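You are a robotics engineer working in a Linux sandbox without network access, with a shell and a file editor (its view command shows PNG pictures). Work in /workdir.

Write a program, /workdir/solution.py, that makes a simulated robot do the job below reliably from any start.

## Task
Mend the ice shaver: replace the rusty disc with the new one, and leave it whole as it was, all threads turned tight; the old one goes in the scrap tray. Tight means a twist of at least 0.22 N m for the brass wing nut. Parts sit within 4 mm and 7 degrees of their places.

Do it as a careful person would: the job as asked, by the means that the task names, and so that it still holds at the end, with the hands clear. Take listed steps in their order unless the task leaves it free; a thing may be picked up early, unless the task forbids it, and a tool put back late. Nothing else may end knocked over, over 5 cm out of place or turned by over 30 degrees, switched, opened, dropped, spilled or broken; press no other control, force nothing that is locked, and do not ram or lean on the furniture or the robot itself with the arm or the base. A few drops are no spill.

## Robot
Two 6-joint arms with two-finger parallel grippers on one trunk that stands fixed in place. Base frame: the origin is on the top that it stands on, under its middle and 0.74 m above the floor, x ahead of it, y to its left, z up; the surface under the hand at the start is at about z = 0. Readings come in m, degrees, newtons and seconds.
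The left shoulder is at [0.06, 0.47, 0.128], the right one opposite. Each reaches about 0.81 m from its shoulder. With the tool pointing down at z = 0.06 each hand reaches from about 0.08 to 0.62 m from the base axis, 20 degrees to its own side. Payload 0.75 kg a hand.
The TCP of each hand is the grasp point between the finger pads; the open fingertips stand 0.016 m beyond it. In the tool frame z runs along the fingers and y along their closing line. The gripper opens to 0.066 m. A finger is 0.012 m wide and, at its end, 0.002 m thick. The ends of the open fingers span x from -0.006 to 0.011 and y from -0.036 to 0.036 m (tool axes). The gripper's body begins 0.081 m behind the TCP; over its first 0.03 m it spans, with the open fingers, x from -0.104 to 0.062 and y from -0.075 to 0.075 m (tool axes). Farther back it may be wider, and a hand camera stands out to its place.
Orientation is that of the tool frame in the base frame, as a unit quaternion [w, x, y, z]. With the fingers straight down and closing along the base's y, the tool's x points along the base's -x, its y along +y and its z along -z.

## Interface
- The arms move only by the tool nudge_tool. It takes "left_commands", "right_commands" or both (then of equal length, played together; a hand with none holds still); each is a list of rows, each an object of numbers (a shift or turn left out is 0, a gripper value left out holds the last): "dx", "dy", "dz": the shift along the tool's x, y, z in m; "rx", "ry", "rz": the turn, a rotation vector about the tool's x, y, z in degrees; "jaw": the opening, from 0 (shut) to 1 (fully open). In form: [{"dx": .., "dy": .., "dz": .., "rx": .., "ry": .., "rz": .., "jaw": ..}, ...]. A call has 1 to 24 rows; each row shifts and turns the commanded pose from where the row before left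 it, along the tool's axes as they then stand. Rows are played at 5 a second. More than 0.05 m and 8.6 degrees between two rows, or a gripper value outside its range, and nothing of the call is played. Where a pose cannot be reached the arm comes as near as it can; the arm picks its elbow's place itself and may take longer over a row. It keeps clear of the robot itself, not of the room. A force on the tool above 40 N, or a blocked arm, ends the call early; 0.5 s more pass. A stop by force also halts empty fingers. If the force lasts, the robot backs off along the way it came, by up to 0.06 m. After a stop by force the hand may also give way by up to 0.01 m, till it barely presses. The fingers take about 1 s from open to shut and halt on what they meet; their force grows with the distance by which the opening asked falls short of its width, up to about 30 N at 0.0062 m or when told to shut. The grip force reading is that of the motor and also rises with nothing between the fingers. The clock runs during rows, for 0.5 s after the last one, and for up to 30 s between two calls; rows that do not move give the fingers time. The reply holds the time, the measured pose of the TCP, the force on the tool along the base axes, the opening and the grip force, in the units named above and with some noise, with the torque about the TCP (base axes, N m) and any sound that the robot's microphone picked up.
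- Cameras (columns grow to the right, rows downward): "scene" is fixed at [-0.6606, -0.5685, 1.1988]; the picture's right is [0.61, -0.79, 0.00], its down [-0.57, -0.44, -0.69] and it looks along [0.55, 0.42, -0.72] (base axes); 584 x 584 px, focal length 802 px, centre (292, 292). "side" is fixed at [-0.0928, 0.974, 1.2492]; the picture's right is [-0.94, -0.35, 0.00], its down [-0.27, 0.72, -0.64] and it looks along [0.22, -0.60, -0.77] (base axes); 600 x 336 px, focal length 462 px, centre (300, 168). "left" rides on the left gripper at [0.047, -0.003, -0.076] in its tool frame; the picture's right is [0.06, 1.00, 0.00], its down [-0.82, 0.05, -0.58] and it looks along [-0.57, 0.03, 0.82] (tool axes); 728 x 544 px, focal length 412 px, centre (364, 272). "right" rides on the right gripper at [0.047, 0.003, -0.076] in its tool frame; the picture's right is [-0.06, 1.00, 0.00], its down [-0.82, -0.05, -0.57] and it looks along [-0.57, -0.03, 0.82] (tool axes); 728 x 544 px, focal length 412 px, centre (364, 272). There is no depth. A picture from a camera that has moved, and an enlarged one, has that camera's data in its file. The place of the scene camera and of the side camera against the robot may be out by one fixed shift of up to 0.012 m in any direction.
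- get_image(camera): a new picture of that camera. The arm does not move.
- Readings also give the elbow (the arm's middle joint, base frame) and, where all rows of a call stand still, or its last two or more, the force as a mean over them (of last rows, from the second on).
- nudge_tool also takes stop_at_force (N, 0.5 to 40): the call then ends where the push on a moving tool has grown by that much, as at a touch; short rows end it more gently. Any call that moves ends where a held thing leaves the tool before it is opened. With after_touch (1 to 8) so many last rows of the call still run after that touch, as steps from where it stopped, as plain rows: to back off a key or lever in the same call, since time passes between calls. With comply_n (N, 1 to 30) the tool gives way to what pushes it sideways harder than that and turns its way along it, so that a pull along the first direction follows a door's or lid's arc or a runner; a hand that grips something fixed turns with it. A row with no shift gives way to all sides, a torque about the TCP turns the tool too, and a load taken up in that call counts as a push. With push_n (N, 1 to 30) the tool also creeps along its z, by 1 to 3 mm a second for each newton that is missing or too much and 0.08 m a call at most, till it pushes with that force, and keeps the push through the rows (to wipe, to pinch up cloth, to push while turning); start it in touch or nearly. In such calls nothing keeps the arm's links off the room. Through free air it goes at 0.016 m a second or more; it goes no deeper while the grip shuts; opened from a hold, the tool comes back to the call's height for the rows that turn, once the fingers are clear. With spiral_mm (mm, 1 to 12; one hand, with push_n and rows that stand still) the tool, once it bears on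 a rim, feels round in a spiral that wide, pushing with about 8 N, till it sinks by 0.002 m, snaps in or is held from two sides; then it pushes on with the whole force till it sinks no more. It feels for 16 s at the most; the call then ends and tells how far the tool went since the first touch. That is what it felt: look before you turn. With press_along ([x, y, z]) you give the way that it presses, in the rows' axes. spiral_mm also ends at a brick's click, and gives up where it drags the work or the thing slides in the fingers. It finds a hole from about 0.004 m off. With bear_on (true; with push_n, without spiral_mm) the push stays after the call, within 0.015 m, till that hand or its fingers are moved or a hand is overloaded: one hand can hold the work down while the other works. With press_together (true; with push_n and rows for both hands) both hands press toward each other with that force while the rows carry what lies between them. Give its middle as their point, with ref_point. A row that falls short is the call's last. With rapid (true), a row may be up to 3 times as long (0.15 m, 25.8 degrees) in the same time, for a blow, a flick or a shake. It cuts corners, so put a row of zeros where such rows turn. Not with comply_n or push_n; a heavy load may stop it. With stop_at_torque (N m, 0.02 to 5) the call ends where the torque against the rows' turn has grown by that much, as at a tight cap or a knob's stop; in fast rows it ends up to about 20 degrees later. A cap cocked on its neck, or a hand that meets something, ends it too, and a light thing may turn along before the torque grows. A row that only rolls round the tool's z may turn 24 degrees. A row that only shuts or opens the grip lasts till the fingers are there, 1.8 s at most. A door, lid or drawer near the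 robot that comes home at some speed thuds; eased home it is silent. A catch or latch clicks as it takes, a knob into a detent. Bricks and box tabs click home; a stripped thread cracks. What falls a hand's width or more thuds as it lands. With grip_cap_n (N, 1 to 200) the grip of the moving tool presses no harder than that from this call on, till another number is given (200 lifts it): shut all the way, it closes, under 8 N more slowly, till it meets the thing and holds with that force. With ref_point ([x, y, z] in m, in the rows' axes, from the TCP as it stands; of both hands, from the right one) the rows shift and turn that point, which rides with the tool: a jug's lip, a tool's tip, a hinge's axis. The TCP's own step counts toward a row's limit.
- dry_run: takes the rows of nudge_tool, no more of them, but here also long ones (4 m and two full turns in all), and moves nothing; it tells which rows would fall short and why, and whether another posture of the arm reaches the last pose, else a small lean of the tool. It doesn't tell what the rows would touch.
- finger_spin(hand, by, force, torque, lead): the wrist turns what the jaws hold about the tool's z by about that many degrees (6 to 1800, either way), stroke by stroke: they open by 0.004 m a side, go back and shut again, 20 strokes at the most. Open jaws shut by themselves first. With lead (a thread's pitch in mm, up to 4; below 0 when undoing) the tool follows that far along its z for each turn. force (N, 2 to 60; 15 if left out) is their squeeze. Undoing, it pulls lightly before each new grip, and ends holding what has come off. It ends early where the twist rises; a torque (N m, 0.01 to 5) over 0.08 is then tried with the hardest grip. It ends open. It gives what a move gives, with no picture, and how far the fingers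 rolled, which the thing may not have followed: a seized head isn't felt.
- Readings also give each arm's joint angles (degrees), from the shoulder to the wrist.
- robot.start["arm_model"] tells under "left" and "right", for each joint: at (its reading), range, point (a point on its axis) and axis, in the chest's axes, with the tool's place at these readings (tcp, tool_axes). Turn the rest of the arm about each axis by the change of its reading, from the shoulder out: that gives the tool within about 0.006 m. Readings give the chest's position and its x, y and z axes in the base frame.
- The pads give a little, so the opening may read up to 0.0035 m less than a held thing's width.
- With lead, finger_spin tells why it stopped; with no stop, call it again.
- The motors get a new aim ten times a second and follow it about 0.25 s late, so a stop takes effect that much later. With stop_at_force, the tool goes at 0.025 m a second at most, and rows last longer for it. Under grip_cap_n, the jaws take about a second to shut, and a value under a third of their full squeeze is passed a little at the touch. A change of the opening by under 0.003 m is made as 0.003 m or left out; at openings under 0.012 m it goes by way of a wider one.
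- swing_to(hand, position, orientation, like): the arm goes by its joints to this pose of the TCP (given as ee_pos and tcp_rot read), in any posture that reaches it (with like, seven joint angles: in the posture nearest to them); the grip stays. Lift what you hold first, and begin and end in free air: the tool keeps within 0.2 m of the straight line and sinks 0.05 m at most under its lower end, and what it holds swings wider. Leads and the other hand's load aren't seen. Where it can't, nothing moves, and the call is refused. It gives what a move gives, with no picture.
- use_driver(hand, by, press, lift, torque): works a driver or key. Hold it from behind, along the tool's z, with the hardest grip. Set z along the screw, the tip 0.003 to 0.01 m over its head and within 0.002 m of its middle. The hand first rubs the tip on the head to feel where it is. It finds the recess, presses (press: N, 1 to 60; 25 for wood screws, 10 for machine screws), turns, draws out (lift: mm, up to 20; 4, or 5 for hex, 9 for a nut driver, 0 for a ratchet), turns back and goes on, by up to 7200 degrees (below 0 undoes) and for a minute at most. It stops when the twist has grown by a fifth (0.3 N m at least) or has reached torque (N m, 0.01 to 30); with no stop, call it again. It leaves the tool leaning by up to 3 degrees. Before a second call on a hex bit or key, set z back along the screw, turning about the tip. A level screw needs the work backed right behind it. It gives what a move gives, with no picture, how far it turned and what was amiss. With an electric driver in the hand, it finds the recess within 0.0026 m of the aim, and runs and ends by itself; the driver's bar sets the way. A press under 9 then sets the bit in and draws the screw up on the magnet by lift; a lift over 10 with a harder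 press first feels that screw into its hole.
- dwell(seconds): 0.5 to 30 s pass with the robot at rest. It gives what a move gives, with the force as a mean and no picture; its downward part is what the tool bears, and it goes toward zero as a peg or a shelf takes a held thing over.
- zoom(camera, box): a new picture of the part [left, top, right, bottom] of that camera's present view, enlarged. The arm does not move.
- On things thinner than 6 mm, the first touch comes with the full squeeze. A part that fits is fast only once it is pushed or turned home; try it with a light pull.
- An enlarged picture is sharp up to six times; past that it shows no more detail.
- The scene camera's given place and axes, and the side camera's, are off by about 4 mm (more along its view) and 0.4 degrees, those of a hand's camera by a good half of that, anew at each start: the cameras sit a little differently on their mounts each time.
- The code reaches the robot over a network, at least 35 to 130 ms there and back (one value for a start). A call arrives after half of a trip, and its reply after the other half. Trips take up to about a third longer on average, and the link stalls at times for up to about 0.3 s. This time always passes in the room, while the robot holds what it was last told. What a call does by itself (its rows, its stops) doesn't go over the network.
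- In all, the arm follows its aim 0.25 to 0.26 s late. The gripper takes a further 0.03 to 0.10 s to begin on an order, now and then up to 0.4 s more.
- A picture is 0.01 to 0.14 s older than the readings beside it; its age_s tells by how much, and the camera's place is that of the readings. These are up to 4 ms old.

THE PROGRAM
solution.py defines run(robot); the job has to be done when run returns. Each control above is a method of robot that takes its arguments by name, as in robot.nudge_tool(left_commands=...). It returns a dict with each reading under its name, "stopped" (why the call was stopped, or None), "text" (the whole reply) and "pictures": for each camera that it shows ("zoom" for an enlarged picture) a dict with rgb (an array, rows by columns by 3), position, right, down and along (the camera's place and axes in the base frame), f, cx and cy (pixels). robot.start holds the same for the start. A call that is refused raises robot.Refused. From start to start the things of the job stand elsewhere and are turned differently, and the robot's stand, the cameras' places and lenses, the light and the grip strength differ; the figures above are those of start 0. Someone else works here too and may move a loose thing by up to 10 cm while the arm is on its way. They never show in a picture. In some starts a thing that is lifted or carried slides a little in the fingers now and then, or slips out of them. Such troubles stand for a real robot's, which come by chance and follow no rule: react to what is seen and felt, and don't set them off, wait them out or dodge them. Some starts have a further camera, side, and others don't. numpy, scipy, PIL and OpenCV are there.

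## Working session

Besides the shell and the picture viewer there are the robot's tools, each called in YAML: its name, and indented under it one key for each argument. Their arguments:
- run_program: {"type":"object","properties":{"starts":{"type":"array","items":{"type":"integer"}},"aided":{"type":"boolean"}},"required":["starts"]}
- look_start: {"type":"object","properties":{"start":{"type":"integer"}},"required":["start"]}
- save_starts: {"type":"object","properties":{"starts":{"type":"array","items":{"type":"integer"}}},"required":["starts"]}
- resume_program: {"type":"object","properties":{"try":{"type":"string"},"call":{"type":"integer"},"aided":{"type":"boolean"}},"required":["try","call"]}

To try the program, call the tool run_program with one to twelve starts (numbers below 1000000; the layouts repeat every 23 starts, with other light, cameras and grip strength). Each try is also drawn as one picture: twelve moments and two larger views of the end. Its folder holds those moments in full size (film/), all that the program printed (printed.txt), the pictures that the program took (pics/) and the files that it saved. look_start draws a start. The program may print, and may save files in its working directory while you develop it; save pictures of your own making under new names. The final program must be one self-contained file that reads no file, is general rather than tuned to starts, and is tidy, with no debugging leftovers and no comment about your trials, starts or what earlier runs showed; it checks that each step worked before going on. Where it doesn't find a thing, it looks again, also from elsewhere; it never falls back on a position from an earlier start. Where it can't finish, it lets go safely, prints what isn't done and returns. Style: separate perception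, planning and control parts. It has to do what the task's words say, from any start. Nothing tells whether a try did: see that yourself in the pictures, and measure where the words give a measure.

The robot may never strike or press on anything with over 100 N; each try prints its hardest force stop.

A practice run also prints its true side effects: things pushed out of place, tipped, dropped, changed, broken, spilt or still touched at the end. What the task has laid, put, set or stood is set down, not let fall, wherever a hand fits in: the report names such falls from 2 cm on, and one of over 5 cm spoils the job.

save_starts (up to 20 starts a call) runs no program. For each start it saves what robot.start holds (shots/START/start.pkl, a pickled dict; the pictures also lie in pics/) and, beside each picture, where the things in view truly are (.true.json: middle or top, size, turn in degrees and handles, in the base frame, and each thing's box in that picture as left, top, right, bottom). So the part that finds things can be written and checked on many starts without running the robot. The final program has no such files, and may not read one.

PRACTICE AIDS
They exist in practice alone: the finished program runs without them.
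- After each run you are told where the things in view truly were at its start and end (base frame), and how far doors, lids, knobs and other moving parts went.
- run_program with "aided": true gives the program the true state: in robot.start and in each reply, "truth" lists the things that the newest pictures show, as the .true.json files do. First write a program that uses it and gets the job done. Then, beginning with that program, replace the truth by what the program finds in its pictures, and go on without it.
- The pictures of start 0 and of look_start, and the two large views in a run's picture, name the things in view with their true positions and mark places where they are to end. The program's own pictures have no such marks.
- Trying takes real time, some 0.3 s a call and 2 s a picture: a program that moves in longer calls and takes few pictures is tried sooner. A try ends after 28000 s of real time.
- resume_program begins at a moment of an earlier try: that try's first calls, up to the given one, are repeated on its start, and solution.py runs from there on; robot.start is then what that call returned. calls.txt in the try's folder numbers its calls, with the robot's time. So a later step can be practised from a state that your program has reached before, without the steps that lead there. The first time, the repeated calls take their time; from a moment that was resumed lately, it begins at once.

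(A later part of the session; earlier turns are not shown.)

```bash
cd /workdir && cat src/45_bench.py
```

```text
CELL, CELLS = 4 * MM, 225
FLOOR = np.stack(np.meshgrid(*[np.arange(-CELLS, CELLS + 1) * CELL] * 2, 0.0, indexing="ij"), -1)[:, :, 0]


def cells(points):
    """Index into a map of the table."""
    index = np.clip(np.round(points[..., :2] / CELL).astype(int) + CELLS, 0, 2 * CELLS)
    return index[..., 0], index[..., 1]


def whole_shaver(frame):
    bodies = {name: Body(PARTS[name].solids, frame @ PARTS[name].home) for name in (OLD_DISC, *STACK)}
    return {SHAVER: Body(FRAME, frame), **bodies}


Load = namedtuple("Load", "name pose")


def hand_bodies(tool, width, load, side=None):
    """A hand and what it holds."""
    bodies = {(side, finger): Body(FINGERS[finger], tool @ pose((0, finger * width / 2, 0))) for finger in SIDES}
    bodies[side, "palm"] = Body(PALM, tool)
    if load:
        bodies[load.name] = Body(PARTS[load.name].solids, tool @ load.pose)
    return bodies


def over_shaver(frame):
    return height_of(frame) > 0.06 and norm(frame[:2, 3]) < 0.11


class Bench:
    """What is known of the table and the things on it, in the shaver's axes."""

    def __init__(self):
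        self.bodies = {MAST: Body(draw_mast(), pose())}
        self.unsure = {NEW_DISC, TRAY}
        self.bare = np.zeros(FLOOR.shape[:2], bool)

    def put(self, name, frame):
        self.bodies[name] = Body(PARTS[name].solids, frame)

    def pose(self, name):
        return self.bodies[name].pose

    def in_shaver(self, name):
        return name in self.bodies and over_shaver(self.pose(name))

    def in_tray(self, frame):
        return TRAY in self.bodies and (np.abs(apply(inverse(self.pose(TRAY)), position(frame))[:2]) < 0.035).all()

    def resting(self, name, frame):
        """The pose of a thing if it stood upright on what is under it."""
        height = TRAY_FLOOR if name != TRAY and self.in_tray(frame) else 0.0
        return pose([*frame[:2, 3], height], yaw=yaw_of(frame))

    def note_ground(self, picture, known):
        """Record where a picture shows bare table."""
        pixels = picture.project(FLOOR)
        shown = picture.shows(pixels) & (picture.eye[2] > 0.5 * np.linalg.norm(FLOOR - picture.eye, axis=2))
        columns, rows = np.round(pixels[shown]).astype(int).T
        self.bare[shown] = np.where(hidden_by(picture, known, rim=8)[rows, columns], self.bare[shown],
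                                    picture.likeness(WOOD)[rows, columns] > 0.3)


class Eyes:
    """Takes pictures, and keeps the bench and the arms' calibration up to date with them."""

    RESTING = loose((0.01, 0.01, 2 * MM), (0.5, 0.5, 10))
    SEATED = loose((1.5 * MM, 1.5 * MM, 0.7 * MM), (0.7, 0.7, 3))
    HANDLED = loose(2 * MM, (2, 2, 6))

    def __init__(self, link, bench):
        self.link, self.bench = link, bench
        self.fixed = {name: Picture(data).camera for name, data in link.start["pictures"].items()
                      if name not in ("left", "right")}
        self.watcher = None

    def scene(self):
        scene = dict(self.bench.bodies)
        for arm in self.link.arms:
            scene.update(arm.bodies())
        return scene

    def overview(self):
        """New pictures of the fixed cameras."""
        return [Picture(self.link.picture(name), camera) for name, camera in self.fixed.items()]

    def note_ground(self, pictures):
        for picture in pictures:
            self.bench.note_ground(picture, self.scene().values())

    @staticmethod
    def convincing(support, share=0.5):
        return support.share > share and support.count > 10

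    def find_shaver(self, pictures):
        """Look for the shaver in the base frame; once it is found, change over to its axes."""
        searches = (ColourSearch(picture, self.scene().values()) for picture in pictures)
        for frame in (frame for search in searches
                      for frame in search.candidates(whole_shaver(pose()).values(), 180, np.array([0.2, 0, 0]), 0.55)):
            bodies = whole_shaver(frame)
            whole = Mover(position(frame), loose((0.02, 0.02, 0), (0, 0, 8)), bodies)
            cameras = [Mover(picture.eye, loose(8 * MM, 0.4), pictures=[picture]) for picture in pictures]
            support = overall(fit(pictures, {**self.scene(), **bodies}, list(bodies), [whole, *cameras], 10).values())
            if self.convincing(support):
                stand = inverse(whole.motion @ frame)
                self.fixed = {name: stand @ mover.motion @ camera
                              for (name, camera), mover in zip(self.fixed.items(), cameras)}
                self.bench.bodies = {MAST: Body(draw_mast(), stand), **whole_shaver(pose())}
                for arm in self.link.arms:
                    arm.calibration.first_stand = stand
                return True
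        return False

    def sight_fingers(self, arm):
        """Learn from the fingers where the camera sits on the hand."""
        picture, scene, calibration = arm.picture(), arm.bodies(), arm.calibration
        axes = np.kron(np.eye(2), arm.tool[:3, :3])
        freedom = np.linalg.cholesky(calibration.prior[calibration.MOUNT, calibration.MOUNT])
        camera = Mover(picture.eye, axes @ freedom, pictures=[picture])
        fingers = [(arm.side, side) for side in SIDES]
        if not self.convincing(overall(fit([picture], scene, fingers, [camera], 24).values())):
            return False
        calibration.set_mount(inverse(arm.tool) @ camera.motion @ picture.camera, axes.T @ camera.spread @ axes)
        return True

    def sight_shaver(self, arm):
        """Learn from the shaver where a hand truly is, though it may be far from where it is thought to be."""
        picture, own, scene = arm.picture(), arm.bodies(), self.scene()
        names = [SHAVER] + [name for name in PARTS if self.bench.in_shaver(name)]
        guesses = [np.eye(4)]
        if len(arm.calibration.sightings) < 4:
            guesses.append(aim_at_red(picture, [scene[name] for name in names], own.values(), 150))
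        results = []
        for shift in guesses:
            for freedom, reach in ((loose(0.015, 3), 16), (loose(0.005, 1), 8)):
                view = picture.seen_from(shift @ picture.camera)
                camera = Mover(view.eye, freedom, own, [view])
                hand = dict(zip(own, placed(shift, own.values())))
                support = fit([view], {**scene, **hand}, names, [camera], reach)[SHAVER]
                shift = camera.motion @ shift
            results.append((support, shift @ picture.camera, camera.spread))
        support, camera, spread = max(results, key=lambda result: result[0].share)
        seen = support.share > 0.6 and support.count > 60
        if seen:
            arm.calibration.learn(arm.joints, camera, spread)
        return seen

    def match(self, pictures, name, guesses, freedom, reach, bias=0.0):
        """The pose of a thing that fits the pictures best, and its support; earlier guesses get the benefit of a bias."""
        scene, results = self.scene(), []
        for guess in guesses:
            scene[name] = Body(PARTS[name].solids, guess)
            mover = Mover(centre_of(scene[name]), freedom, [name])
            support = fit(pictures, scene, [name], [mover], reach)[name]
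            results.append((mover.motion @ guess, support))
        return results[np.argmax([support.share - bias * rank for rank, (_, support) in enumerate(results)])]

    def spot(self, picture, name, centre, reach):
        """The pose of a thing that stands within reach of centre, or None."""
        part = PARTS[name]
        search = ColourSearch(picture, [body for other, body in self.scene().items() if other not in (name, TRAY)])
        guesses = search.candidates([Body(part.solids, pose())], part.period, centre, reach)
        if not guesses:
            return None
        frame, _ = self.match([picture], name, guesses, self.RESTING, 12, bias=0.08)
        guesses = [self.bench.resting(name, frame) @ pose(yaw=yaw)
                   for yaw in wrap(np.arange(0, part.period, 15), part.period)]
        frame, support = self.match([picture], name, guesses, self.RESTING, 8)
        return frame if self.convincing(support, 0.62) else None

    def discover(self, pictures, name, centre):
        """Look for a thing that has not been seen yet."""
        for picture in pictures:
            frame = None if name in self.bench.bodies else self.spot(picture, name, centre, 0.6)
            if frame is not None:
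                self.bench.put(name, frame)

    def locate(self, arm, name):
        """Measure a thing on the table from close by; False if the hand's camera does not show it."""
        picture, level = arm.picture(), self.bench.resting(name, self.bench.pose(name))
        frame, support = self.match([picture], name, [level], self.RESTING, 12)
        if name in self.bench.unsure or not self.convincing(support):
            frame = self.spot(picture, name, position(level), 0.13)
        if frame is None:
            self.bench.unsure.add(name)
        else:
            self.bench.unsure.discard(name)
            self.bench.put(name, frame)
        self.note_ground([picture])
        return frame is not None

    def rematch(self, pictures, name):
        """The pose of a part that may have slid or turned, or None."""
        guesses = [self.scene()[name].pose @ pose(yaw=yaw) for yaw in (0, -22, 22)]
        frame, _ = self.match(pictures, name, guesses, 3 * self.HANDLED, 32)
        frame, support = self.match(pictures, name, [frame], self.HANDLED, 6)
        return frame if self.convincing(support) else None

    def check_load(self, arm):
        """Measure how a part lies in the fingers; False if the picture does not tell."""
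        picture, name = arm.picture(), arm.load.name
        frame, support = self.match([picture], name, [arm.carried], self.HANDLED, 12)
        if not self.convincing(support):
            frame = self.rematch([picture], name)
        if frame is not None:
            arm.take(name, frame)
            self.note_ground([picture])
        return frame is not None

    def measure(self, arm, name):
        """Measure a hand and the parts in and over the shaver, above all the named one, from two sides."""
        views = {arm: arm.picture()}
        if self.watcher:
            views[self.watcher] = self.watcher.picture(around=0.15 * UP, radius=0.115)
        scene = self.scene()
        parts = [other for other in PARTS if other in scene and over_shaver(scene[other].pose)]
        for reach in (10, 28):
            cameras = {hand: Mover(view.eye, loose(2 * MM, 0.3), hand.bodies(), [view]) for hand, view in views.items()}
            movers = {other: Mover(centre_of(scene[other]), self.HANDLED if other == name else self.SEATED, [other])
                      for other in parts}
            supports = fit(list(views.values()), scene, [SHAVER, *parts], [*cameras.values(), *movers.values()], reach)
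            if supports[SHAVER].share > 0.6:
                break
        if not self.convincing(supports[SHAVER]):
            raise Failure("the shaver is not seen")
        for hand, camera in cameras.items():
            views[hand] = views[hand].seen_from(camera.motion @ views[hand].camera)
            hand.sighted(views[hand].camera, camera.spread)
        for other in parts:
            frame = moved(scene[other].pose, [m for m in (cameras[arm], movers[other]) if other in m.bodies])
            if other == name and not self.convincing(supports[name], 0.7):
                frame = self.rematch(list(views.values()), name)
            elif not self.convincing(supports[other]):
                frame = scene[other].pose
            if frame is None:
                raise Failure(f"the {name} is not seen at the shaver")
            if other in self.bench.bodies:
                self.bench.put(other, frame)
            else:
                arm.take(other, frame)
        return self.scene()[name].pose
```

```bash
cd /workdir && cat src/50_plan.py src/60_arm.py
```

```text
# =============================================================================
# Planning
# =============================================================================

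class NoWay(Failure):
    """A hand cannot get to where it is wanted."""


def skin(bodies, step):
    """Points on the upper side and along the edges of bodies."""
    points = []
    for body in bodies:
        middle = centre_of(body)
        eye = middle + 200 * UP
        rays = unit(grid(middle, norm((corners_of([body]).max(0) - middle)[:2]), step) - eye)
        hits = cast([body], eye, rays)
        points.append((eye + hits.distance[:, None] * rays)[hits.material != WOOD])
        points += [apply(body.pose, solid.edges(apply(inverse(body.pose), eye), step)[0]) for solid in body.solids]
    return np.vstack(points)


def footprint(name):
    """Points on the table under a part, in its own axes."""
    points = skin([Body(PARTS[name].solids, pose())], CELL) * [1, 1, 0]
    return np.unique(np.round(points / (2 * CELL)), axis=0) * 2 * CELL


def underside(width, load=None):
    """Points on the lower side of a hand and of what it holds, in the tool's axes."""
    points = skin(hand_bodies(pose(UP), width, load).values(), 8 * MM) - UP
    points = points[np.argsort(-points[:, 2])]
    return points[np.unique(np.round(points[:, :2] / (6 * MM)), axis=0, return_index=True)[1]]


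class Relief:
    """How high things stand over each spot of the table, with a margin round them."""

    def __init__(self, bodies):
        points = skin(bodies, CELL)
        heights = np.full(FLOOR.shape[:2], -1, np.float32)
        np.maximum.at(heights, cells(points), points[:, 2])
        self.heights = cv2.dilate(heights, cv2.getStructuringElement(cv2.MORPH_ELLIPSE, (5, 5)))

    def gap(self, points, floor=-1.0):
        """How far the points could sink before they met something."""
        return float((points[:, 2] - np.maximum(floor, self.heights[cells(points)])).min())


class Planner:
    """Chooses routes, grips and places to lay things down."""

    HEADROOM = 0.025
    CRUISE = 0.10  # no loose part stands higher, wherever it may have been moved to
    REACH = 0.565

    def __init__(self, bench, arms):
        self.bench, self.arms = bench, arms

    def relief(self, arm, without=None):
        bodies = [body for name, body in self.bench.bodies.items() if name != without]
        bodies += [body for other in self.arms if other is not arm for body in other.bodies().values()]
        return Relief(bodies + [arm.bodies()[arm.side, "pedestal"]])

    def route(self, arm, goal):
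        """Legs of joint angles that lead to a pose, clear over everything on the way."""
        relief, points = self.relief(arm), underside(arm.width, arm.load)
        start, end = arm.joints, arm.posture_for(goal)
        line = np.linspace(start, end, int(np.abs(end - start).max() / 3) + 3)
        tools = [arm.links(joints)[0] for joints in line]
        floor = self.CRUISE if norm((goal - arm.tool)[:2, 3]) > 0.06 or np.abs(end - start)[5] > 40 else 0.0
        options = []
        for bulge in (0, -0.05, 0.05, -0.1, 0.1):
            frames = [shifted(tool, bulge * np.sin(angle) * unit((position(tool) - arm.foot) * [1, 1, 0]))
                      for tool, angle in zip(tools, np.linspace(0, np.pi, len(tools)))]
            heights = np.array([height_of(frame) + max(0, self.HEADROOM - relief.gap(apply(frame, points), floor))
                                for frame in frames])
            heights = np.maximum(heights, np.maximum(np.r_[heights[1:], 0], np.r_[0, heights[:-1]]))
            heights = np.minimum(np.maximum.accumulate(heights), np.maximum.accumulate(heights[::-1])[::-1])
            frames = [raised(frame, height - height_of(frame)) for frame, height in zip(frames, heights)]
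            path = [arm.joints_for(frame, joints) for frame, joints in zip(frames, line)]
            reached = [arm.links(joints)[0] for joints in path]
            if min(relief.gap(apply(tool, points)) for tool in reached) > 0.4 * self.HEADROOM:
                lean = max(norm(difference(frame, tool)[3:]) for frame, tool in zip(frames, reached))
                options.append((lean, path))
                if lean < 3:
                    break
        if not options or min(lean for lean, _ in options) > 20:
            raise NoWay("no clear way for the hand")
        _, path = min(options, key=lambda option: option[0])
        legs = [arm.path_between(start, path[0]), path, arm.path_between(path[-1], end)]
        return [leg for leg, before in zip(legs, (start, path[0], path[-1])) if np.abs(leg - before).max() > 0.3]

    def fits(self, arm, tool, relief, points, clearance):
        """Whether a hand has room at a pose, and can come straight down to it."""
        if relief.gap(apply(tool, points)) < clearance:
            return False
        for goal in (tool, raised(tool, 0.05)):
            joints = arm.posture_for(goal)
            reached, points, _ = arm.links(joints)
            if norm(WEIGHTS * difference(goal, reached)) > 1.5 or abs(joints[5]) > 160:
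                return False
            if relief.gap(np.linspace(points[2], points[4], 30)) < 0.06:
                return False
        return True

    def grip_for(self, arm, name):
        """The best pose of the tool on a part, in the part's axes."""
        part = PARTS[name]
        if self.bench.in_shaver(name):
            best = np.mean(STROKE) if name in NUTS else HEADING
            return min(part.grips, key=lambda grip: abs(wrap(heading_of(self.bench.pose(name) @ grip) - best)))
        relief, points = self.relief(arm, without=name), underside(part.opening)
        for clearance in (8 * MM, 0):
            for grip in part.grips:
                if self.fits(arm, self.bench.pose(name) @ grip, relief, points, clearance):
                    return grip
        raise NoWay(f"no room to grip the {name}")

    def seat_for(self, arm):
        """Of the poses in which the held part is at home, the one that suits the hand best."""
        part = PARTS[arm.load.name]
        seats = [part.home @ pose(yaw=yaw) for yaw in range(0, 360, min(part.period, 180))]
        return min(seats, key=lambda seat: abs(wrap(heading_of(seat @ inverse(arm.load.pose)) - HEADING)))

    def meeting(self, name, seat):
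        """A part's seat, moved to where its loose mate now stands."""
        mate = self.bench.bodies[PARTS[name].mate]
        top = apply(mate.pose, corners_of([Body(mate.solids, pose())])[:, 2].max() * UP)
        return pose(top * [1, 1, 0], yaw=wrap(yaw_of(mate.pose), 90) if name == WHEEL else 0) @ seat

    def room(self, arm, relief):
        """For each spot of the table, how far it is from the nearest one that has to stay free."""
        name = arm.load.name
        free = self.bench.bare & (relief.heights < 0)
        berth = 0.045 * (corners_of([Body(PARTS[name].solids, pose())])[:, 2].max() > 0.06)
        if name in STACK:
            free &= np.linalg.norm(FLOOR - self.arms[1].foot, axis=2) > self.REACH + 0.04 + berth
        if name != NEW_DISC and NEW_DISC in self.bench.bodies:
            free &= np.linalg.norm(FLOOR - position(self.bench.pose(NEW_DISC)), axis=2) > 0.06 + berth
        return cv2.distanceTransform(np.uint8(free), cv2.DIST_L2, 5) * CELL

    def parking(self, arm, taker=None):
        """A pose on the table for the held part, from where this hand or the taker can pick it up, or None."""
        part, grip = PARTS[arm.load.name], inverse(arm.load.pose)
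        relief, points = self.relief(arm), underside(part.opening)
        room, under = self.room(arm, relief), footprint(arm.load.name)
        spots = grid(arm.foot, self.REACH, 3 * CELL)
        stretch = np.max([np.linalg.norm(spots - hand.foot, axis=1) for hand in (arm, taker or arm)], axis=0)
        keep = (room[cells(spots)] > 0.015) & (stretch < self.REACH)
        spots, stretch = spots[keep], stretch[keep]
        effort = np.linalg.norm(spots, axis=1) + 4 * np.maximum(0, stretch - 0.42) + 4 * np.maximum(0, 0.2 - stretch)
        options = []
        for angle in range(-180, 180, 30):
            rest = pose(yaw=HEADING + angle - heading_of(grip))
            margin = room[cells(spots[:, None] + apply(rest, under))].min(1)
            costs = effort + 8 * np.maximum(0, 0.02 - margin) + 0.0004 * abs(angle)
            options += [(cost, spot, rest) for cost, spot in zip(costs[margin > 0], spots[margin > 0])]
        for _, spot, rest in sorted(options, key=lambda option: option[0]):
            place = shifted(rest, spot)
            if self.fits(arm, place @ grip, relief, points, 0.015) and any(
                    self.fits(taker or arm, place @ later, relief, points, 0.015) for later in part.grips):
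                return place
        return None

    def still_free(self, name, place):
        """Whether the latest pictures leave room for a part at a place."""
        return self.bench.bare[cells(apply(place, footprint(name)))].mean() > 0.97

    def lookouts(self, arm):
        """Poses high over the table, from which a hand's camera sees what the arm can reach."""
        inward = -np.sign(arm.chain.points[0, 1])
        for bearing in (70, 25, -20, -65):
            for glance in (0, 60):
                spot = arm.foot + turn(inward * bearing * UP) @ [0.22, 0, 0.33]
                yield pose(spot, down(inward * (bearing + glance)))


# =============================================================================
# Control
# =============================================================================

OPENING = 0.066
ROW = ("dx", "dy", "dz", "rx", "ry", "rz")


class Link:
    """Passes calls on to the robot, and each new reading to both arms."""

    def __init__(self, robot):
        self.robot, self.start = robot, robot.start
        self.arms = [Arm(self, side) for side in ("left", "right")]

    def nudge(self, side, rows, **options):
        """Play rows; returns why they were stopped, or None."""
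        try:
            reply = self.robot.nudge_tool(**{f"{side}_commands": rows}, **options)
        except self.robot.Refused as refusal:
            raise Failure(f"a move was refused: {refusal}") from refusal
        for arm in self.arms:
            arm.read(reply)
        return reply["stopped"] or ("out of reach" if "out of reach" in reply["text"] else None)

    def picture(self, camera, box=None):
        if box is None:
            return self.robot.get_image(camera=camera)["pictures"][camera]
        return self.robot.zoom(camera=camera, box=[float(value) for value in box])["pictures"]["zoom"]


class Stopped(Failure):
    """The robot ended a move early."""


class Arm:
    """Moves one hand to true poses, making up for the joints' sag and friction.

    A joint stays put until its command leaves a dead band.  The arm keeps track of
    the middle and the half width of each band, and commands to its edge to move.
    """

    def __init__(self, link, side):
        self.link, self.side = link, side
        self.chain = Chain(link.start["arm_model"][side], np.array(link.start["chest position"]))
        self.read(link.start)
        self.aim = self.joints
        mount = inverse(self.chain.tool(self.joints)) @ Picture(link.start["pictures"][side]).camera
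        self.calibration = Calibration(self.chain, mount)
        self.anchor = np.eye(4)  # what the last sighting adds to the calibration, near where it was made
        self.middle, self.trend = np.zeros(6), np.zeros(6)
        self.band = np.array([0.16, 0.55, 0.36, 0.13, 0.2, 0.15])
        self.load = None

    def read(self, reply):
        """Take in a reply; the pose that it gives sharpens its rounded joint angles."""
        w, x, y, z = reply[f"{self.side}_tcp_rot"]
        reading = pose(reply[f"{self.side}_ee_pos"], Rotation.from_quat([x, y, z, w]).as_matrix())
        joints = np.array(reply[f"{self.side}_joint angles"])[Chain.JOINTS]
        tool, points, axes = self.chain.links(joints)
        matrix = WEIGHTS[:, None] * twists(points, axes, position(tool))
        miss = WEIGHTS * difference(reading, tool)
        self.joints = joints + np.linalg.solve(matrix.T @ matrix + np.eye(6), matrix.T @ miss)
        self.width = reply[f"{self.side}_grip_width"]
        self.support = reply[f"{self.side}_force"][2]
        self.twist = -reading[:3, 2] @ reply[f"{self.side}_wrist_torque"]

    def links(self, joints):
        tool, points, axes = self.calibration.links(joints)
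        return self.anchor @ tool, apply(self.anchor, points), axes @ self.anchor[:3, :3].T

    @property
    def tool(self):
        return self.anchor @ self.calibration.tool(self.joints)

    @property
    def foot(self):
        return apply(self.calibration.stand, self.chain.points[0] * [1, 1, 0])

    @property
    def carried(self):
        """The pose of the held part."""
        return self.tool @ self.load.pose

    def grips(self, name):
        """Whether the jaws stand at a part's width."""
        return abs(self.width - PARTS[name].width) < min(4 * MM, 0.6 * PARTS[name].width)

    def take(self, name, frame):
        """Note where a held part is; the fingers square the spindle's flats better than a picture shows them."""
        if name == SPINDLE:
            frame = frame @ pose(yaw=wrap(heading_of(self.tool) - yaw_of(frame), 90))
        self.load = Load(name, inverse(self.tool) @ frame)

    def bodies(self):
        tool, points, _ = self.links(self.joints)
        limbs = draw_limbs([points[1], points[2], points[4], apply(tool, [0, 0, -0.14])])
        bodies = hand_bodies(tool, self.width, self.load, self.side)
        return {**bodies, (self.side, "limbs"): Body(limbs, pose()),
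                (self.side, "pedestal"): Body(PEDESTAL, pose(self.foot, self.calibration.stand[:3, :3]))}

    def sighted(self, camera, spread):
        """Take in where the hand's camera was found to be."""
        self.calibration.learn(self.joints, camera, spread)
        self.anchor = camera @ inverse(self.calibration.camera(self.joints))

    def picture(self, around=None, radius=None):
        """A picture of the hand's camera, enlarged on a ball round a point if one is given."""
        whole = Picture(self.link.start["pictures"][self.side], self.tool @ self.calibration.mount)
        if around is None:
            return Picture(self.link.picture(self.side), whole.camera)
        half = np.clip(whole.focal * radius / norm(around - whole.eye) / whole.size[1], 0.09, 0.5) * whole.size
        middle = np.clip(whole.project(around), half, whole.size - half)
        return Picture(self.link.picture(self.side, np.r_[middle - half, middle + half]), whole.camera)

    def joints_for(self, goal, near):
        return solve_joints(self.links, goal, near, self.chain.limits)

    def posture_for(self, goal):
        """The joint angles for a pose anywhere, with the elbow up and the wrist's roll inside its range."""
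        x, y, _ = (position(goal) - self.foot) @ self.calibration.stand[:3, :3]
        waist = -np.degrees(np.arctan2(y, x))
        joints = np.array([waist, 0, 90, 0, 90, heading_of(inverse(self.calibration.stand) @ goal) + waist])
        joints = solve_joints(self.links, goal, joints, self.chain.limits + np.outer([-1, 1], [0, 0, 0, 0, 0, 360]))
        return self.joints_for(goal, np.r_[joints[:5], wrap(joints[5])])

    def path_between(self, start, end, step=0.03):
        """Joint angles that move the tool along a straight line."""
        first, last = (position(self.links(joints)[0]) for joints in (start, end))
        count = int(max(norm(last - first) / step, np.abs(end - start).max() / 6.5)) + 1
        line = zip(np.linspace(first, last, count + 1)[1:-1], np.linspace(start, end, count + 1)[1:-1])
        return np.array([self.joints_for(pose(spot, self.links(joints)[0][:3, :3]), joints) for spot, joints in line] + [end])

    def send(self, rows, aims, **options):
        """Play rows that lead to the given commands of the joints."""
        for first in range(0, len(rows), 24):
            stopped = self.link.nudge(self.side, rows[first:first + 24], **options)
            self.aim = self.joints if stopped else aims[:first + 24][-1]
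            if stopped:
                raise Stopped(stopped)

    def play(self, aims, jaw=None):
        """Command a series of joint angles, in rows that the robot accepts, and then perhaps the jaws."""
        series = [self.aim]
        for aim in aims:
            step = difference(self.chain.tool(aim), self.chain.tool(series[-1]))
            count = int(max(norm(step[:3]) / 0.04, norm(step[3:]) / 7.5)) + 1
            series += list(np.linspace(series[-1], aim, count + 1)[1:])
        poses = [self.chain.tool(joints) for joints in series]
        steps = [inverse(before) @ after for before, after in zip(poses, poses[1:])]
        rows = [dict(zip(ROW, [*position(step).tolist(), *turn_vector(step[:3, :3]).tolist()])) for step in steps]
        self.send(rows + ([] if jaw is None else [{"jaw": jaw}]), series[1:])

    def follow(self, path, free=True):
        """Go along a path of joint angles; in free air, learn from where the joints come to rest."""
        before = self.joints
        steps = np.diff(np.vstack([before, path]), axis=0)
        trends = np.sign(steps) * (np.abs(steps) * len(path) > 0.05)
        aims = list(path + self.middle + trends * self.band)
        if len(path) > 1:
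            aims.insert(0, before + self.middle + trends[0] * self.band)
        self.play(aims)
        trend = trends[-1]
        if free:
            lag = np.clip(path[-1] - self.joints, -2, 2) * (trend != 0)
            if np.abs(path[-1] - before).max() > 3:
                self.middle = self.middle + 0.85 * lag
            else:
                turned_back = trend * self.trend < 0
                self.band = np.clip(self.band + 0.2 * turned_back * trend * lag, 0.05, 1.2)
                self.middle = self.middle + np.where(turned_back, 0.35, 0.6) * lag
        self.trend = np.where(trend != 0, trend, self.trend)

    def move(self, goal, step=0.03, free=True):
        """Go straight to a pose nearby."""
        self.follow(self.path_between(self.joints, self.joints_for(goal, self.joints), step), free)

    def settle(self, goal, across=0.6 * MM, along=1.0 * MM):
        """Correct the pose until it is within the given distances across and along the vertical."""
        for _ in range(10):
            miss = difference(goal, self.tool)
            if norm(miss[:2]) < across and abs(miss[2]) < along and norm(miss[3:]) < 0.7:
                return
            lean = miss[3:] * min(1, 0.25 / (norm(miss[3:]) + 1e-9))
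            self.move(motion(np.r_[0, 0, 0, -lean], position(goal)) @ goal, step=0.01)
        if norm(difference(goal, self.tool)[:3]) > 3 * MM:
            raise Failure("the hand does not come to rest where it should")

    def feel_to(self, goal, step):
        """Go straight up or down to a pose in short steps; False where something is in the way."""
        rise = height_of(goal) - height_of(self.tool)
        count, stall = int(abs(rise) / step) + 1, 0.0
        for left in np.linspace(rise, 0, count + 1)[1:]:
            before = height_of(self.tool)
            self.move(raised(goal, -left), free=False)
            shortfall = 1 - (height_of(self.tool) - before) * count / rise
            stall = stall + shortfall * abs(rise) / count if shortfall > 0.4 else 0.0
            push = self.support if rise < 0 else -self.support - 8
            if push > 14 or stall > (3 * MM if push > 6.5 else 8 * MM):
                return False
        return True

    def roll(self, angle, **options):
        """Turn the hand about its fingers, anticlockwise as seen from above."""
        count = int(abs(angle) / 22.6) + 1
        aims = np.linspace(self.aim, self.aim + [0, 0, 0, 0, 0, angle], count + 1)[1:]
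        self.send([{"rz": float(-angle / count)}] * count, aims, **options)
        self.trend[5] = np.sign(angle)

    def relax(self):
        """Stop pushing: command the middle of each dead band."""
        self.play([self.joints + self.middle])

    def jaws(self, width):
        """Stop pushing, and open or shut the fingers."""
        self.play([self.joints + self.middle], jaw=float(np.clip(width / OPENING, 0, 1)))

    def steady_twist(self):
        """The torque against a clockwise turn, as the mean of a few readings."""
        readings = [self.twist]
        for _ in range(3):
            self.send([{}], [self.aim])
            readings.append(self.twist)
        return float(np.mean(readings))
```

```bash
cd /workdir && cat src/70_worker.py src/80_job.py
```

```text
class Worker:
    """The handling of parts: each skill looks before it acts, and checks what it did."""

    HOVER, CLOSE = 0.09, 0.03
    MARGIN = 5.5 * MM  # a part is lined up this far above what it has to meet
    FEELERS = np.array([(0, 0, 0), (0, 0, 0), (0, 1, 0), (0, -1, 0), (1, 0, 0), (-1, 0, 0)]) * 0.8 * MM

    def __init__(self, bench, eyes, planner):
        self.bench, self.eyes, self.planner = bench, eyes, planner

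    def travel(self, arm, goal):
        if norm((goal - arm.tool)[:2, 3]) > 0.1:
            arm.anchor = np.eye(4)
        for leg in self.planner.route(arm, goal):
            arm.follow(leg)
        if arm.load and not arm.grips(arm.load.name):
            raise Failure(f"the {arm.load.name} has slipped out")

    def visits(self, arm, goals):
        """Pause at each of the poses to which there is a clear way."""
        for goal in goals:
            try:
                self.travel(arm, goal)
            except NoWay:
                continue
            yield

    def tour(self, arm):
        """Pause where the hand is, and then at the lookouts."""
        yield
        yield from self.visits(arm, self.planner.lookouts(arm))

    def leads(self, arm, name):
        """Pause each time the bench has a likely place for a thing; keep the first if none proves right."""
        known = [self.bench.pose(name)] if name in self.bench.bodies else []
        tried = []
        if known:
            yield
        areas = [(position(frame), 0.15) for frame in known] + [(arm.foot, 0.6)]
        for _ in self.tour(arm):
            for (centre, reach), picture in product(areas, [arm.picture(), *self.eyes.overview()]):
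                frame = self.eyes.spot(picture, name, centre, reach)
                if frame is not None and all(norm(position(frame) - place) > 0.02 for place in tried):
                    tried.append(position(frame))
                    self.bench.put(name, frame)
                    self.bench.unsure.add(name)
                    yield
                    self.bench.bodies.pop(name)
                    for frame in known:
                        self.bench.put(name, frame)

    def find(self, arm, name, view):
        """Measure a thing on the table from the pose that view() gives; search for it if it is not there."""
        for _ in self.leads(arm, name):
            try:
                self.travel(arm, view())
            except NoWay:
                if name not in self.bench.unsure:
                    raise
                continue
            if self.eyes.locate(arm, name):
                return
        raise Failure(f"the {name} is not to be found")

    def look(self, arm, name):
        """Measure a part that is at rest; one that slipped and is not in the shaver counts as lost."""
        if not self.bench.in_shaver(name):
            if not self.eyes.locate(arm, name):
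                raise Failure(f"the {name} is not where it was")
            return
        try:
            self.eyes.measure(arm, name)
        except Failure:
            if name in self.bench.unsure:
                del self.bench.bodies[name]
            raise
        self.bench.unsure.discard(name)

    def over(self, arm, name, height):
        """The pose of the tool at a height over its grip on a part."""
        return raised(self.bench.pose(name) @ self.planner.grip_for(arm, name), height)

    def hover(self, arm, name):
        """Find a part on the table and stop over it."""
        self.find(arm, name, lambda: self.over(arm, name, self.HOVER))

    def straddle(self, arm, name):
        """Bring the open fingers round a part."""
        arm.jaws(PARTS[name].opening)
        if not self.bench.in_shaver(name):
            self.hover(arm, name)
        for _ in range(4):
            self.travel(arm, self.over(arm, name, self.CLOSE))
            self.look(arm, name)
            goal = self.over(arm, name, 0)
            miss = difference(raised(goal, self.CLOSE), arm.tool)
            if norm(miss[:2]) < 0.01 and norm(miss[3:]) < 15:
                arm.settle(raised(goal, self.CLOSE - 4 * MM), across=1.2 * MM, along=2 * MM)
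                if not arm.feel_to(raised(goal, 2 * MM), 8 * MM):
                    raise Failure(f"the fingers met something at the {name}")
                return arm.settle(goal)
        raise Failure(f"the {name} does not stay in its place")

    @staticmethod
    def close_on(arm, name):
        arm.jaws(0)
        if not arm.grips(name):
            raise Failure(f"the fingers did not close on the {name} as they should")

    def lift(self, arm, name):
        """Lift the gripped part clear, and see how it lies in the fingers."""
        in_shaver = self.bench.in_shaver(name)
        arm.take(name, self.bench.bodies.pop(name).pose)
        if in_shaver:
            rise = height_of(PARTS[name].home) + PARTS[name].entry + 0.012 - height_of(arm.carried)
            try:
                arm.move(raised(arm.tool, rise), step=3 * MM)
            except Stopped:
                if arm.grips(name):
                    self.release(arm)
                raise
            self.eyes.measure(arm, name)
        else:
            arm.move(raised(arm.tool, 0.05), step=0.012)
            if not self.eyes.check_load(arm):
                raise Failure(f"the {name} is not seen in the fingers")

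    def pick(self, arm, name):
        """Get a new grip on a part, wherever it is."""
        if arm.load:
            self.park(arm)
        self.straddle(arm, name)
        self.close_on(arm, name)
        self.lift(arm, name)

    def release(self, arm):
        """Let go of a part that has come to rest, and draw the hand up."""
        name = arm.load.name
        self.bench.put(name, arm.carried)
        arm.load = None
        arm.jaws(PARTS[name].opening)
        arm.move(raised(arm.tool, 0.045), step=0.009)

    def lay_down(self, arm, place, doubt=0.0):
        """Lower the held part, which may hang lower than is thought by doubt, till it touches down; let go."""
        name = arm.load.name

        def tool(height):
            return raised(place, height) @ inverse(arm.load.pose)

        arm.move(tool(0.012 + doubt), step=0.012)
        arm.settle(tool(0.008 + doubt), across=2 * MM, along=2 * MM)
        touched = not arm.feel_to(tool(-0.016), 2.5 * MM)
        if not touched or height_of(arm.carried) > height_of(place) + 5 * MM + doubt:
            raise Failure(f"the {name} did not touch down where it should")
        self.release(arm)
        self.look(arm, name)

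    def park(self, arm, taker=None):
        """Lay the held part on a free spot of the table."""
        for _ in self.tour(arm):
            doubt = 0.0 if self.eyes.check_load(arm) else 0.05
            place = self.planner.parking(arm, taker)
            if place is not None:
                self.travel(arm, raised(place, 0.05 + doubt) @ inverse(arm.load.pose))
                doubt = 0.0 if self.eyes.check_load(arm) else 0.04
                if self.planner.still_free(arm.load.name, place):
                    return self.lay_down(arm, place, doubt)
        raise Failure(f"no room on the table for the {arm.load.name}")

    def line_up(self, arm, tool):
        """Bring the held part exactly to the pose of the tool that tool() gives for its grip."""
        name = arm.load.name
        arm.settle(tool())
        self.eyes.measure(arm, name)
        offset, tilt = norm(arm.load.pose[:2, 3]), 180 - tilt_of(arm.load.pose)
        if tilt > 12 or name in NUTS and (offset > 1.8 * MM or tilt > 4):
            raise Failure(f"the {name} lies askew in the fingers")
        arm.settle(tool(), across=0.4 * MM)

    def lower_in(self, arm, seat, top, bottom):
        """Line the held part up at one height over a seat, and ease it down to another."""
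        name = arm.load.name

        def tool(height, feeler):
            return shifted(raised(seat, height), feeler) @ inverse(arm.load.pose)

        for feeler in self.FEELERS:
            self.line_up(arm, partial(tool, top, feeler))
            arm.feel_to(tool(bottom or -8 * MM, feeler), 2 * MM)
            arm.relax()
            height = height_of(self.eyes.measure(arm, name)) - height_of(seat)
            if height < bottom + (3 * MM if bottom else 1.5 * MM):
                return
            arm.move(raised(arm.tool, top - height), step=5 * MM, free=False)
        raise Failure(f"the {name} does not go in")

    def insert(self, arm):
        """Put the held part in its place in the shaver."""
        name = arm.load.name
        part, seat = PARTS[name], self.planner.seat_for(arm)
        self.travel(arm, raised(seat, part.entry + 0.02) @ inverse(arm.load.pose))
        self.eyes.measure(arm, name)
        if part.mate:
            self.lower_in(arm, self.planner.meeting(name, seat), part.entry + self.MARGIN, part.gate)
        self.lower_in(arm, seat, part.gate or part.entry + self.MARGIN, 0)
        self.release(arm)
        self.eyes.measure(arm, name)

    def back_off(self, arm):
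        """Stop pushing, take note of a part that has slipped out, and draw the hand up."""
        arm.relax()
        if arm.load and not arm.grips(arm.load.name):
            name, frame = arm.load.name, arm.carried
            arm.load = None
            self.bench.put(name, PARTS[name].home if over_shaver(frame) else self.bench.resting(name, frame))
            self.bench.unsure.add(name)
        if not arm.load and arm.width < 0.03:
            arm.jaws(arm.width + 0.025)
        if height_of(arm.tool) < (0.25 if over_shaver(arm.tool) else 0.09):
            arm.feel_to(raised(arm.tool, 0.04), 0.01)


class NutDriver:
    """Turns the wing nuts, half a turn at a stroke."""

    UNDO, DO_UP = 1, -1
    PLAY = 22  # a nut lags by this much, until its wings bear on the fingers
    PAD = 2.5 * MM  # the middle of the pads lies this far off the axis of the wrist
    SNUG, TIGHT = 0.13, 0.37  # N m; well above the 0.22 asked for, as the reading is rough

    def __init__(self, worker, arm):
        self.worker, self.arm = worker, arm
        self.bench, self.eyes = worker.bench, worker.eyes

    @property
    def heading(self):
        """The hand's heading, without a jump near the strokes."""
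        return np.mean(STROKE) + wrap(heading_of(self.arm.tool) - np.mean(STROKE))

    def rise(self, name):
        """How far a nut stands above its seat."""
        return height_of(self.bench.pose(name)) - height_of(PARTS[name].home)

    @staticmethod
    def on_stud(name, rise, heading):
        """The pose of the tool on a nut."""
        return raised(PARTS[name].home, rise) @ pose(yaw=heading - HEADING) @ PARTS[name].grips[0]

    def turn(self, name, angle, **options):
        """Turn the gripped nut, and keep track of where that takes it."""
        start = self.heading
        try:
            self.arm.roll(angle, **options)
        finally:
            rise = max(0.0, self.rise(name) + PITCH * (self.heading - start) / 360)
            yaw = self.heading - HEADING - np.sign(angle) * self.PLAY
            self.bench.put(name, raised(PARTS[name].home, rise) @ pose(yaw=yaw))

    def wind_back(self, name, way, look, slack=3, offset=0.0):
        """Open the fingers and bring them to where a stroke begins, with some slack before the wings bear."""
        arm = self.arm

        def start(near):
            return near + wrap(yaw_of(self.bench.pose(name)) + HEADING + way * (self.PLAY - slack) - near, 180)

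        arm.jaws(PARTS[name].opening)
        arm.roll(start(np.mean(STROKE) - 30 * way) - self.heading)
        if look:
            self.eyes.measure(arm, name)
        arm.settle(self.on_stud(name, self.rise(name), start(self.heading)) @ pose((-offset, 0, 0)))

    def yields(self):
        """Whether the gripped nut follows a light pull."""
        arm = self.arm
        arm.relax()
        start = arm.tool
        for pull in np.arange(2, 11, 1.5) * MM:
            arm.move(raised(start, pull), free=False)
            if arm.support < -11:
                return False
            if height_of(arm.tool) > height_of(start) + 2 * MM:
                return True
        return False

    def unscrew(self, name):
        """Take a nut off its stud; it stays in the fingers."""
        self.worker.straddle(self.arm, name)
        for stroke in range(24):
            self.worker.close_on(self.arm, name)
            self.turn(name, STROKE[1] - self.heading)
            if self.rise(name) > PARTS[name].entry - 1.5 * MM and self.yields():
                return self.worker.lift(self.arm, name)
            self.wind_back(name, self.UNDO, look=stroke % 4 == 0)
        raise Failure(f"the {name} does not come off")

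    def start_thread(self):
        """Set the held nut on its stud and turn it until the thread has caught."""
        arm, name = self.arm, self.arm.load.name
        entry = PARTS[name].entry

        def tool(rise, feeler):
            upright = self.on_stud(name, rise, STROKE[1])
            return shifted(upright, position(raised(PARTS[name].home, rise) - upright @ arm.load.pose) + feeler)

        self.worker.travel(arm, tool(entry + 0.02, 0))
        self.eyes.measure(arm, name)
        for feeler in self.worker.FEELERS:
            self.worker.line_up(arm, partial(tool, entry + self.worker.MARGIN, feeler))
            arm.feel_to(tool(entry - 0.01, feeler), 1.5 * MM)
            arm.roll(STROKE[0] - STROKE[1], stop_at_torque=0.2)
            frame = arm.carried
            if not self.yields():
                self.bench.put(name, frame)
                arm.load = None
                return
            arm.move(raised(arm.tool, 6 * MM))
            arm.roll(STROKE[1] - STROKE[0])
        raise Failure(f"the thread of the {name} does not catch")

    def fast_stroke(self, name):
        """One stroke while the nut runs free; False if it met resistance."""
        self.worker.close_on(self.arm, name)
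        try:
            self.turn(name, STROKE[0] - self.heading, stop_at_torque=0.2)
        except Stopped:
            return False
        return True

    def slow_stroke(self, name, end, wanted):
        """Turn in small steps, to a heading at the most; True once the twist is the wanted one."""
        arm = self.arm
        arm.roll(6)
        arm.roll(-6)
        idle = arm.steady_twist()
        self.worker.close_on(arm, name)
        start = position(arm.tool)
        while self.heading > end and norm(position(arm.tool) - start) < 3 * MM:
            self.turn(name, -4 if arm.twist - idle > 0.08 else -9)
            if arm.twist - idle > wanted and arm.steady_twist() - idle > wanted:
                return True
        return False

    def run_down(self, name):
        """With the fingers round a nut on its stud, turn it until it is snug."""
        free = True
        for stroke in range(24):
            self.wind_back(name, self.DO_UP, look=stroke % 4 == 0 or self.rise(name) < 1.5 * PITCH)
            if free and self.rise(name) > 0.9 * PITCH:
                free = self.fast_stroke(name)
            elif self.slow_stroke(name, STROKE[0], self.SNUG):
                return
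        raise Failure(f"the {name} does not run down")

    def tighten(self, name):
        """Turn a snug nut tight, with its body in the middle of the pads, and let go."""
        arm = self.arm
        for share in (1, 1, 0.9, 0.8, 0.75):
            self.wind_back(name, self.DO_UP, look=True, slack=10, offset=self.PAD)
            if self.slow_stroke(name, self.heading - 55, share * self.TIGHT):
                arm.take(name, self.bench.bodies.pop(name).pose)
                self.worker.release(arm)
                return self.eyes.measure(arm, name)
        raise Failure(f"the {name} does not get tight")


# =============================================================================
# The job
# =============================================================================

def views(*rows):
    return [pose(row[:3], down(*row[3:])) for row in rows]


# Poses from which each hand sees the shaver: x, y, z, heading and lean.
VIEWS = {"left": views((0.03, 0.13, 0.31, -80, 0), (0.10, 0.06, 0.28, -130, 0), (-0.03, 0.10, 0.29, -40, 0),
                       (0.12, 0.0, 0.27, -180, 0), (0.03, 0.17, 0.20, -100, 10), (0.0, 0.04, 0.29, -90, 0)),
         "right": views((0.16, -0.25, 0.27, 90, 0), (0.10, -0.18, 0.26, 115, 10), (0.12, -0.24, 0.15, 100, 35),
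                        (0.17, -0.15, 0.16, 135, 35))}
WATCH, = views((0.16, -0.30, 0.25, 118, 30))


class Job:
    """The steps of the job.  Each can be begun again from whatever state a failure has left."""

    TRIES = 5

    def __init__(self, robot):
        self.link, self.bench = Link(robot), Bench()
        self.left, self.right = self.link.arms
        self.eyes, self.planner = Eyes(self.link, self.bench), Planner(self.bench, self.link.arms)
        self.worker = Worker(self.bench, self.eyes, self.planner)
        self.driver = NutDriver(self.worker, self.left)

    def steps(self):
        steps = [("find the shaver", self.find_shaver), ("calibrate the hands", self.calibrate),
                 ("look over the table", self.survey)]
        steps += [(f"take off the {name}", partial(self.take_off, name)) for name in (*reversed(STACK), OLD_DISC)]
        steps += [(f"put the {OLD_DISC} in the {TRAY}", self.scrap)]
        steps += [(f"fit the {name}", partial(self.fasten if name in NUTS else self.put_on, name))
                  for name in (NEW_DISC, *STACK)]
        return steps + [("check the shaver", self.check)]

    def find_shaver(self):
        for _ in self.worker.tour(self.left):
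            pictures = self.eyes.overview()
            if self.eyes.find_shaver(pictures):
                pictures = self.eyes.overview()
                self.eyes.discover(pictures, LEAFLET, np.array([0.3, 0.2, 0]))
                self.eyes.discover(pictures, TRAY, self.right.foot)
                return
        raise Failure("the shaver is not to be found")

    def calibrate(self):
        self.worker.travel(self.right, WATCH)
        for arm in self.left, self.right:
            self.worker.travel(arm, VIEWS[arm.side][0])
            for width in (0.03, OPENING):
                arm.jaws(width)
                self.eyes.sight_fingers(arm)
            self.eyes.sight_shaver(arm)
            for _ in self.worker.visits(arm, VIEWS[arm.side][1:]):
                self.eyes.sight_shaver(arm)
            if len(arm.calibration.sightings) < 3:
                raise Failure(f"the {arm.side} hand does not see the shaver")
            self.worker.travel(arm, WATCH if arm is self.right else VIEWS[arm.side][0])

    def watch(self):
        """Have the right hand's camera watch the shaver."""
        if not self.eyes.watcher:
            self.worker.travel(self.right, WATCH)
            self.right.jaws(OPENING)
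            if self.eyes.sight_shaver(self.right):
                self.eyes.watcher = self.right

    def survey(self):
        """Find the new disc, and where the table is free."""
        self.eyes.note_ground(self.eyes.overview())
        for count, _ in enumerate(self.worker.tour(self.left)):
            picture = self.left.picture()
            for name in LEAFLET, NEW_DISC:
                self.eyes.discover([picture], name, self.left.foot)
            self.eyes.note_ground([picture])
            if count >= 4 and {LEAFLET, NEW_DISC} <= self.bench.bodies.keys():
                break
        if NEW_DISC not in self.bench.bodies:
            raise Failure(f"the {NEW_DISC} is not to be found")

    def take_off(self, name):
        self.watch()
        if self.bench.in_shaver(name) and name in NUTS:
            self.driver.unscrew(name)
        elif self.bench.in_shaver(name):
            self.worker.pick(self.left, name)
        elif not self.left.load:
            self.worker.hover(self.left, name)
        if self.left.load:
            self.worker.park(self.left, taker=self.right if name == OLD_DISC else None)

    def fetch_old_disc(self):
        """Have the right hand take the old disc; the left lays it nearer if need be."""
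        try:
            self.worker.pick(self.right, OLD_DISC)
        except NoWay:
            self.worker.travel(self.right, WATCH)
            self.worker.pick(self.left, OLD_DISC)
            self.worker.park(self.left, taker=self.right)
            raise

    def scrap(self):
        arm, worker, bench = self.right, self.worker, self.bench

        def binned():
            return OLD_DISC in bench.bodies and bench.in_tray(bench.pose(OLD_DISC))

        def over_tray(height):
            places = [raised(bench.resting(TRAY, bench.pose(TRAY)), height) @ pose(yaw=yaw) for yaw in (0, 180)]
            return min(places, key=lambda place: abs(arm.posture_for(place @ inverse(arm.load.pose))[5]))

        self.eyes.watcher = None
        worker.travel(self.left, next(self.planner.lookouts(self.left)))
        if not arm.load:
            worker.find(arm, TRAY, lambda: pose(position(bench.pose(TRAY)) + [0, -0.05, 0.16], down(90)))
            if binned() and self.eyes.locate(arm, OLD_DISC) and binned():
                return
            self.fetch_old_disc()
        worker.find(arm, TRAY, lambda: over_tray(0.045) @ inverse(arm.load.pose))
        self.eyes.check_load(arm)
        arm.settle(over_tray(0.035) @ inverse(arm.load.pose), across=2 * MM, along=3 * MM)
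        worker.lay_down(arm, over_tray(TRAY_FLOOR))
        if not binned():
            raise Failure(f"the {OLD_DISC} does not lie in the {TRAY}")

    def seated(self, name):
        """Whether a part, as last measured, is at home in the shaver."""
        if not self.bench.in_shaver(name):
            return False
        part, frame = PARTS[name], self.bench.pose(name)
        miss = difference(frame, part.home)
        askew = name not in NUTS and abs(wrap(yaw_of(frame), min(part.period, 90))) > 6 and name != DRUM
        return norm(miss[:2]) < 3.3 * MM and abs(miss[2]) < 1.5 * MM and tilt_of(frame) < 4 and not askew

    def put_on(self, name):
        self.watch()
        self.worker.pick(self.left, name)
        self.worker.insert(self.left)
        if not self.seated(name):
            raise Failure(f"the {name} does not sit right")

    def fasten(self, name):
        self.watch()
        if self.bench.in_shaver(name):
            self.worker.straddle(self.left, name)
        else:
            self.worker.pick(self.left, name)
            self.driver.start_thread()
        self.driver.run_down(name)
        self.driver.tighten(name)
        if not self.seated(name):
            self.driver.unscrew(name)
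            raise Failure(f"the {name} jammed before it was down")

    def check(self):
        self.worker.travel(self.left, VIEWS["left"][0])
        self.eyes.measure(self.left, WHEEL)
        amiss = [name for name in (NEW_DISC, *STACK) if not self.seated(name)]
        if amiss:
            raise Failure(f"out of place: {', '.join(amiss)}")

    def back_off(self):
        """After a failure: stop pushing, take note of a lost part, and draw the working hands up."""
        for arm in self.link.arms:
            if arm is not self.eyes.watcher:
                self.worker.back_off(arm)

    def attempt(self, step, afresh=False):
        for _ in range(self.TRIES):
            try:
                if afresh:
                    self.back_off()
                step()
                return True
            except Failure as failure:
                print(f"    {failure}")
                afresh = True
        return False

    def give_up(self):
        """Lay down whatever the hands hold, and draw them clear."""
        for arm in self.link.arms:
            self.attempt(lambda: arm.load and self.worker.park(arm), afresh=True)

    def do(self):
        steps = self.steps()
        for index, (title, step) in enumerate(steps):
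            print(title)
            if not self.attempt(step):
                self.give_up()
                print("Not done: " + "; ".join(title for title, _ in steps[index:]))
                return
        print("Done.")


def run(robot):
    Job(robot).do()
```

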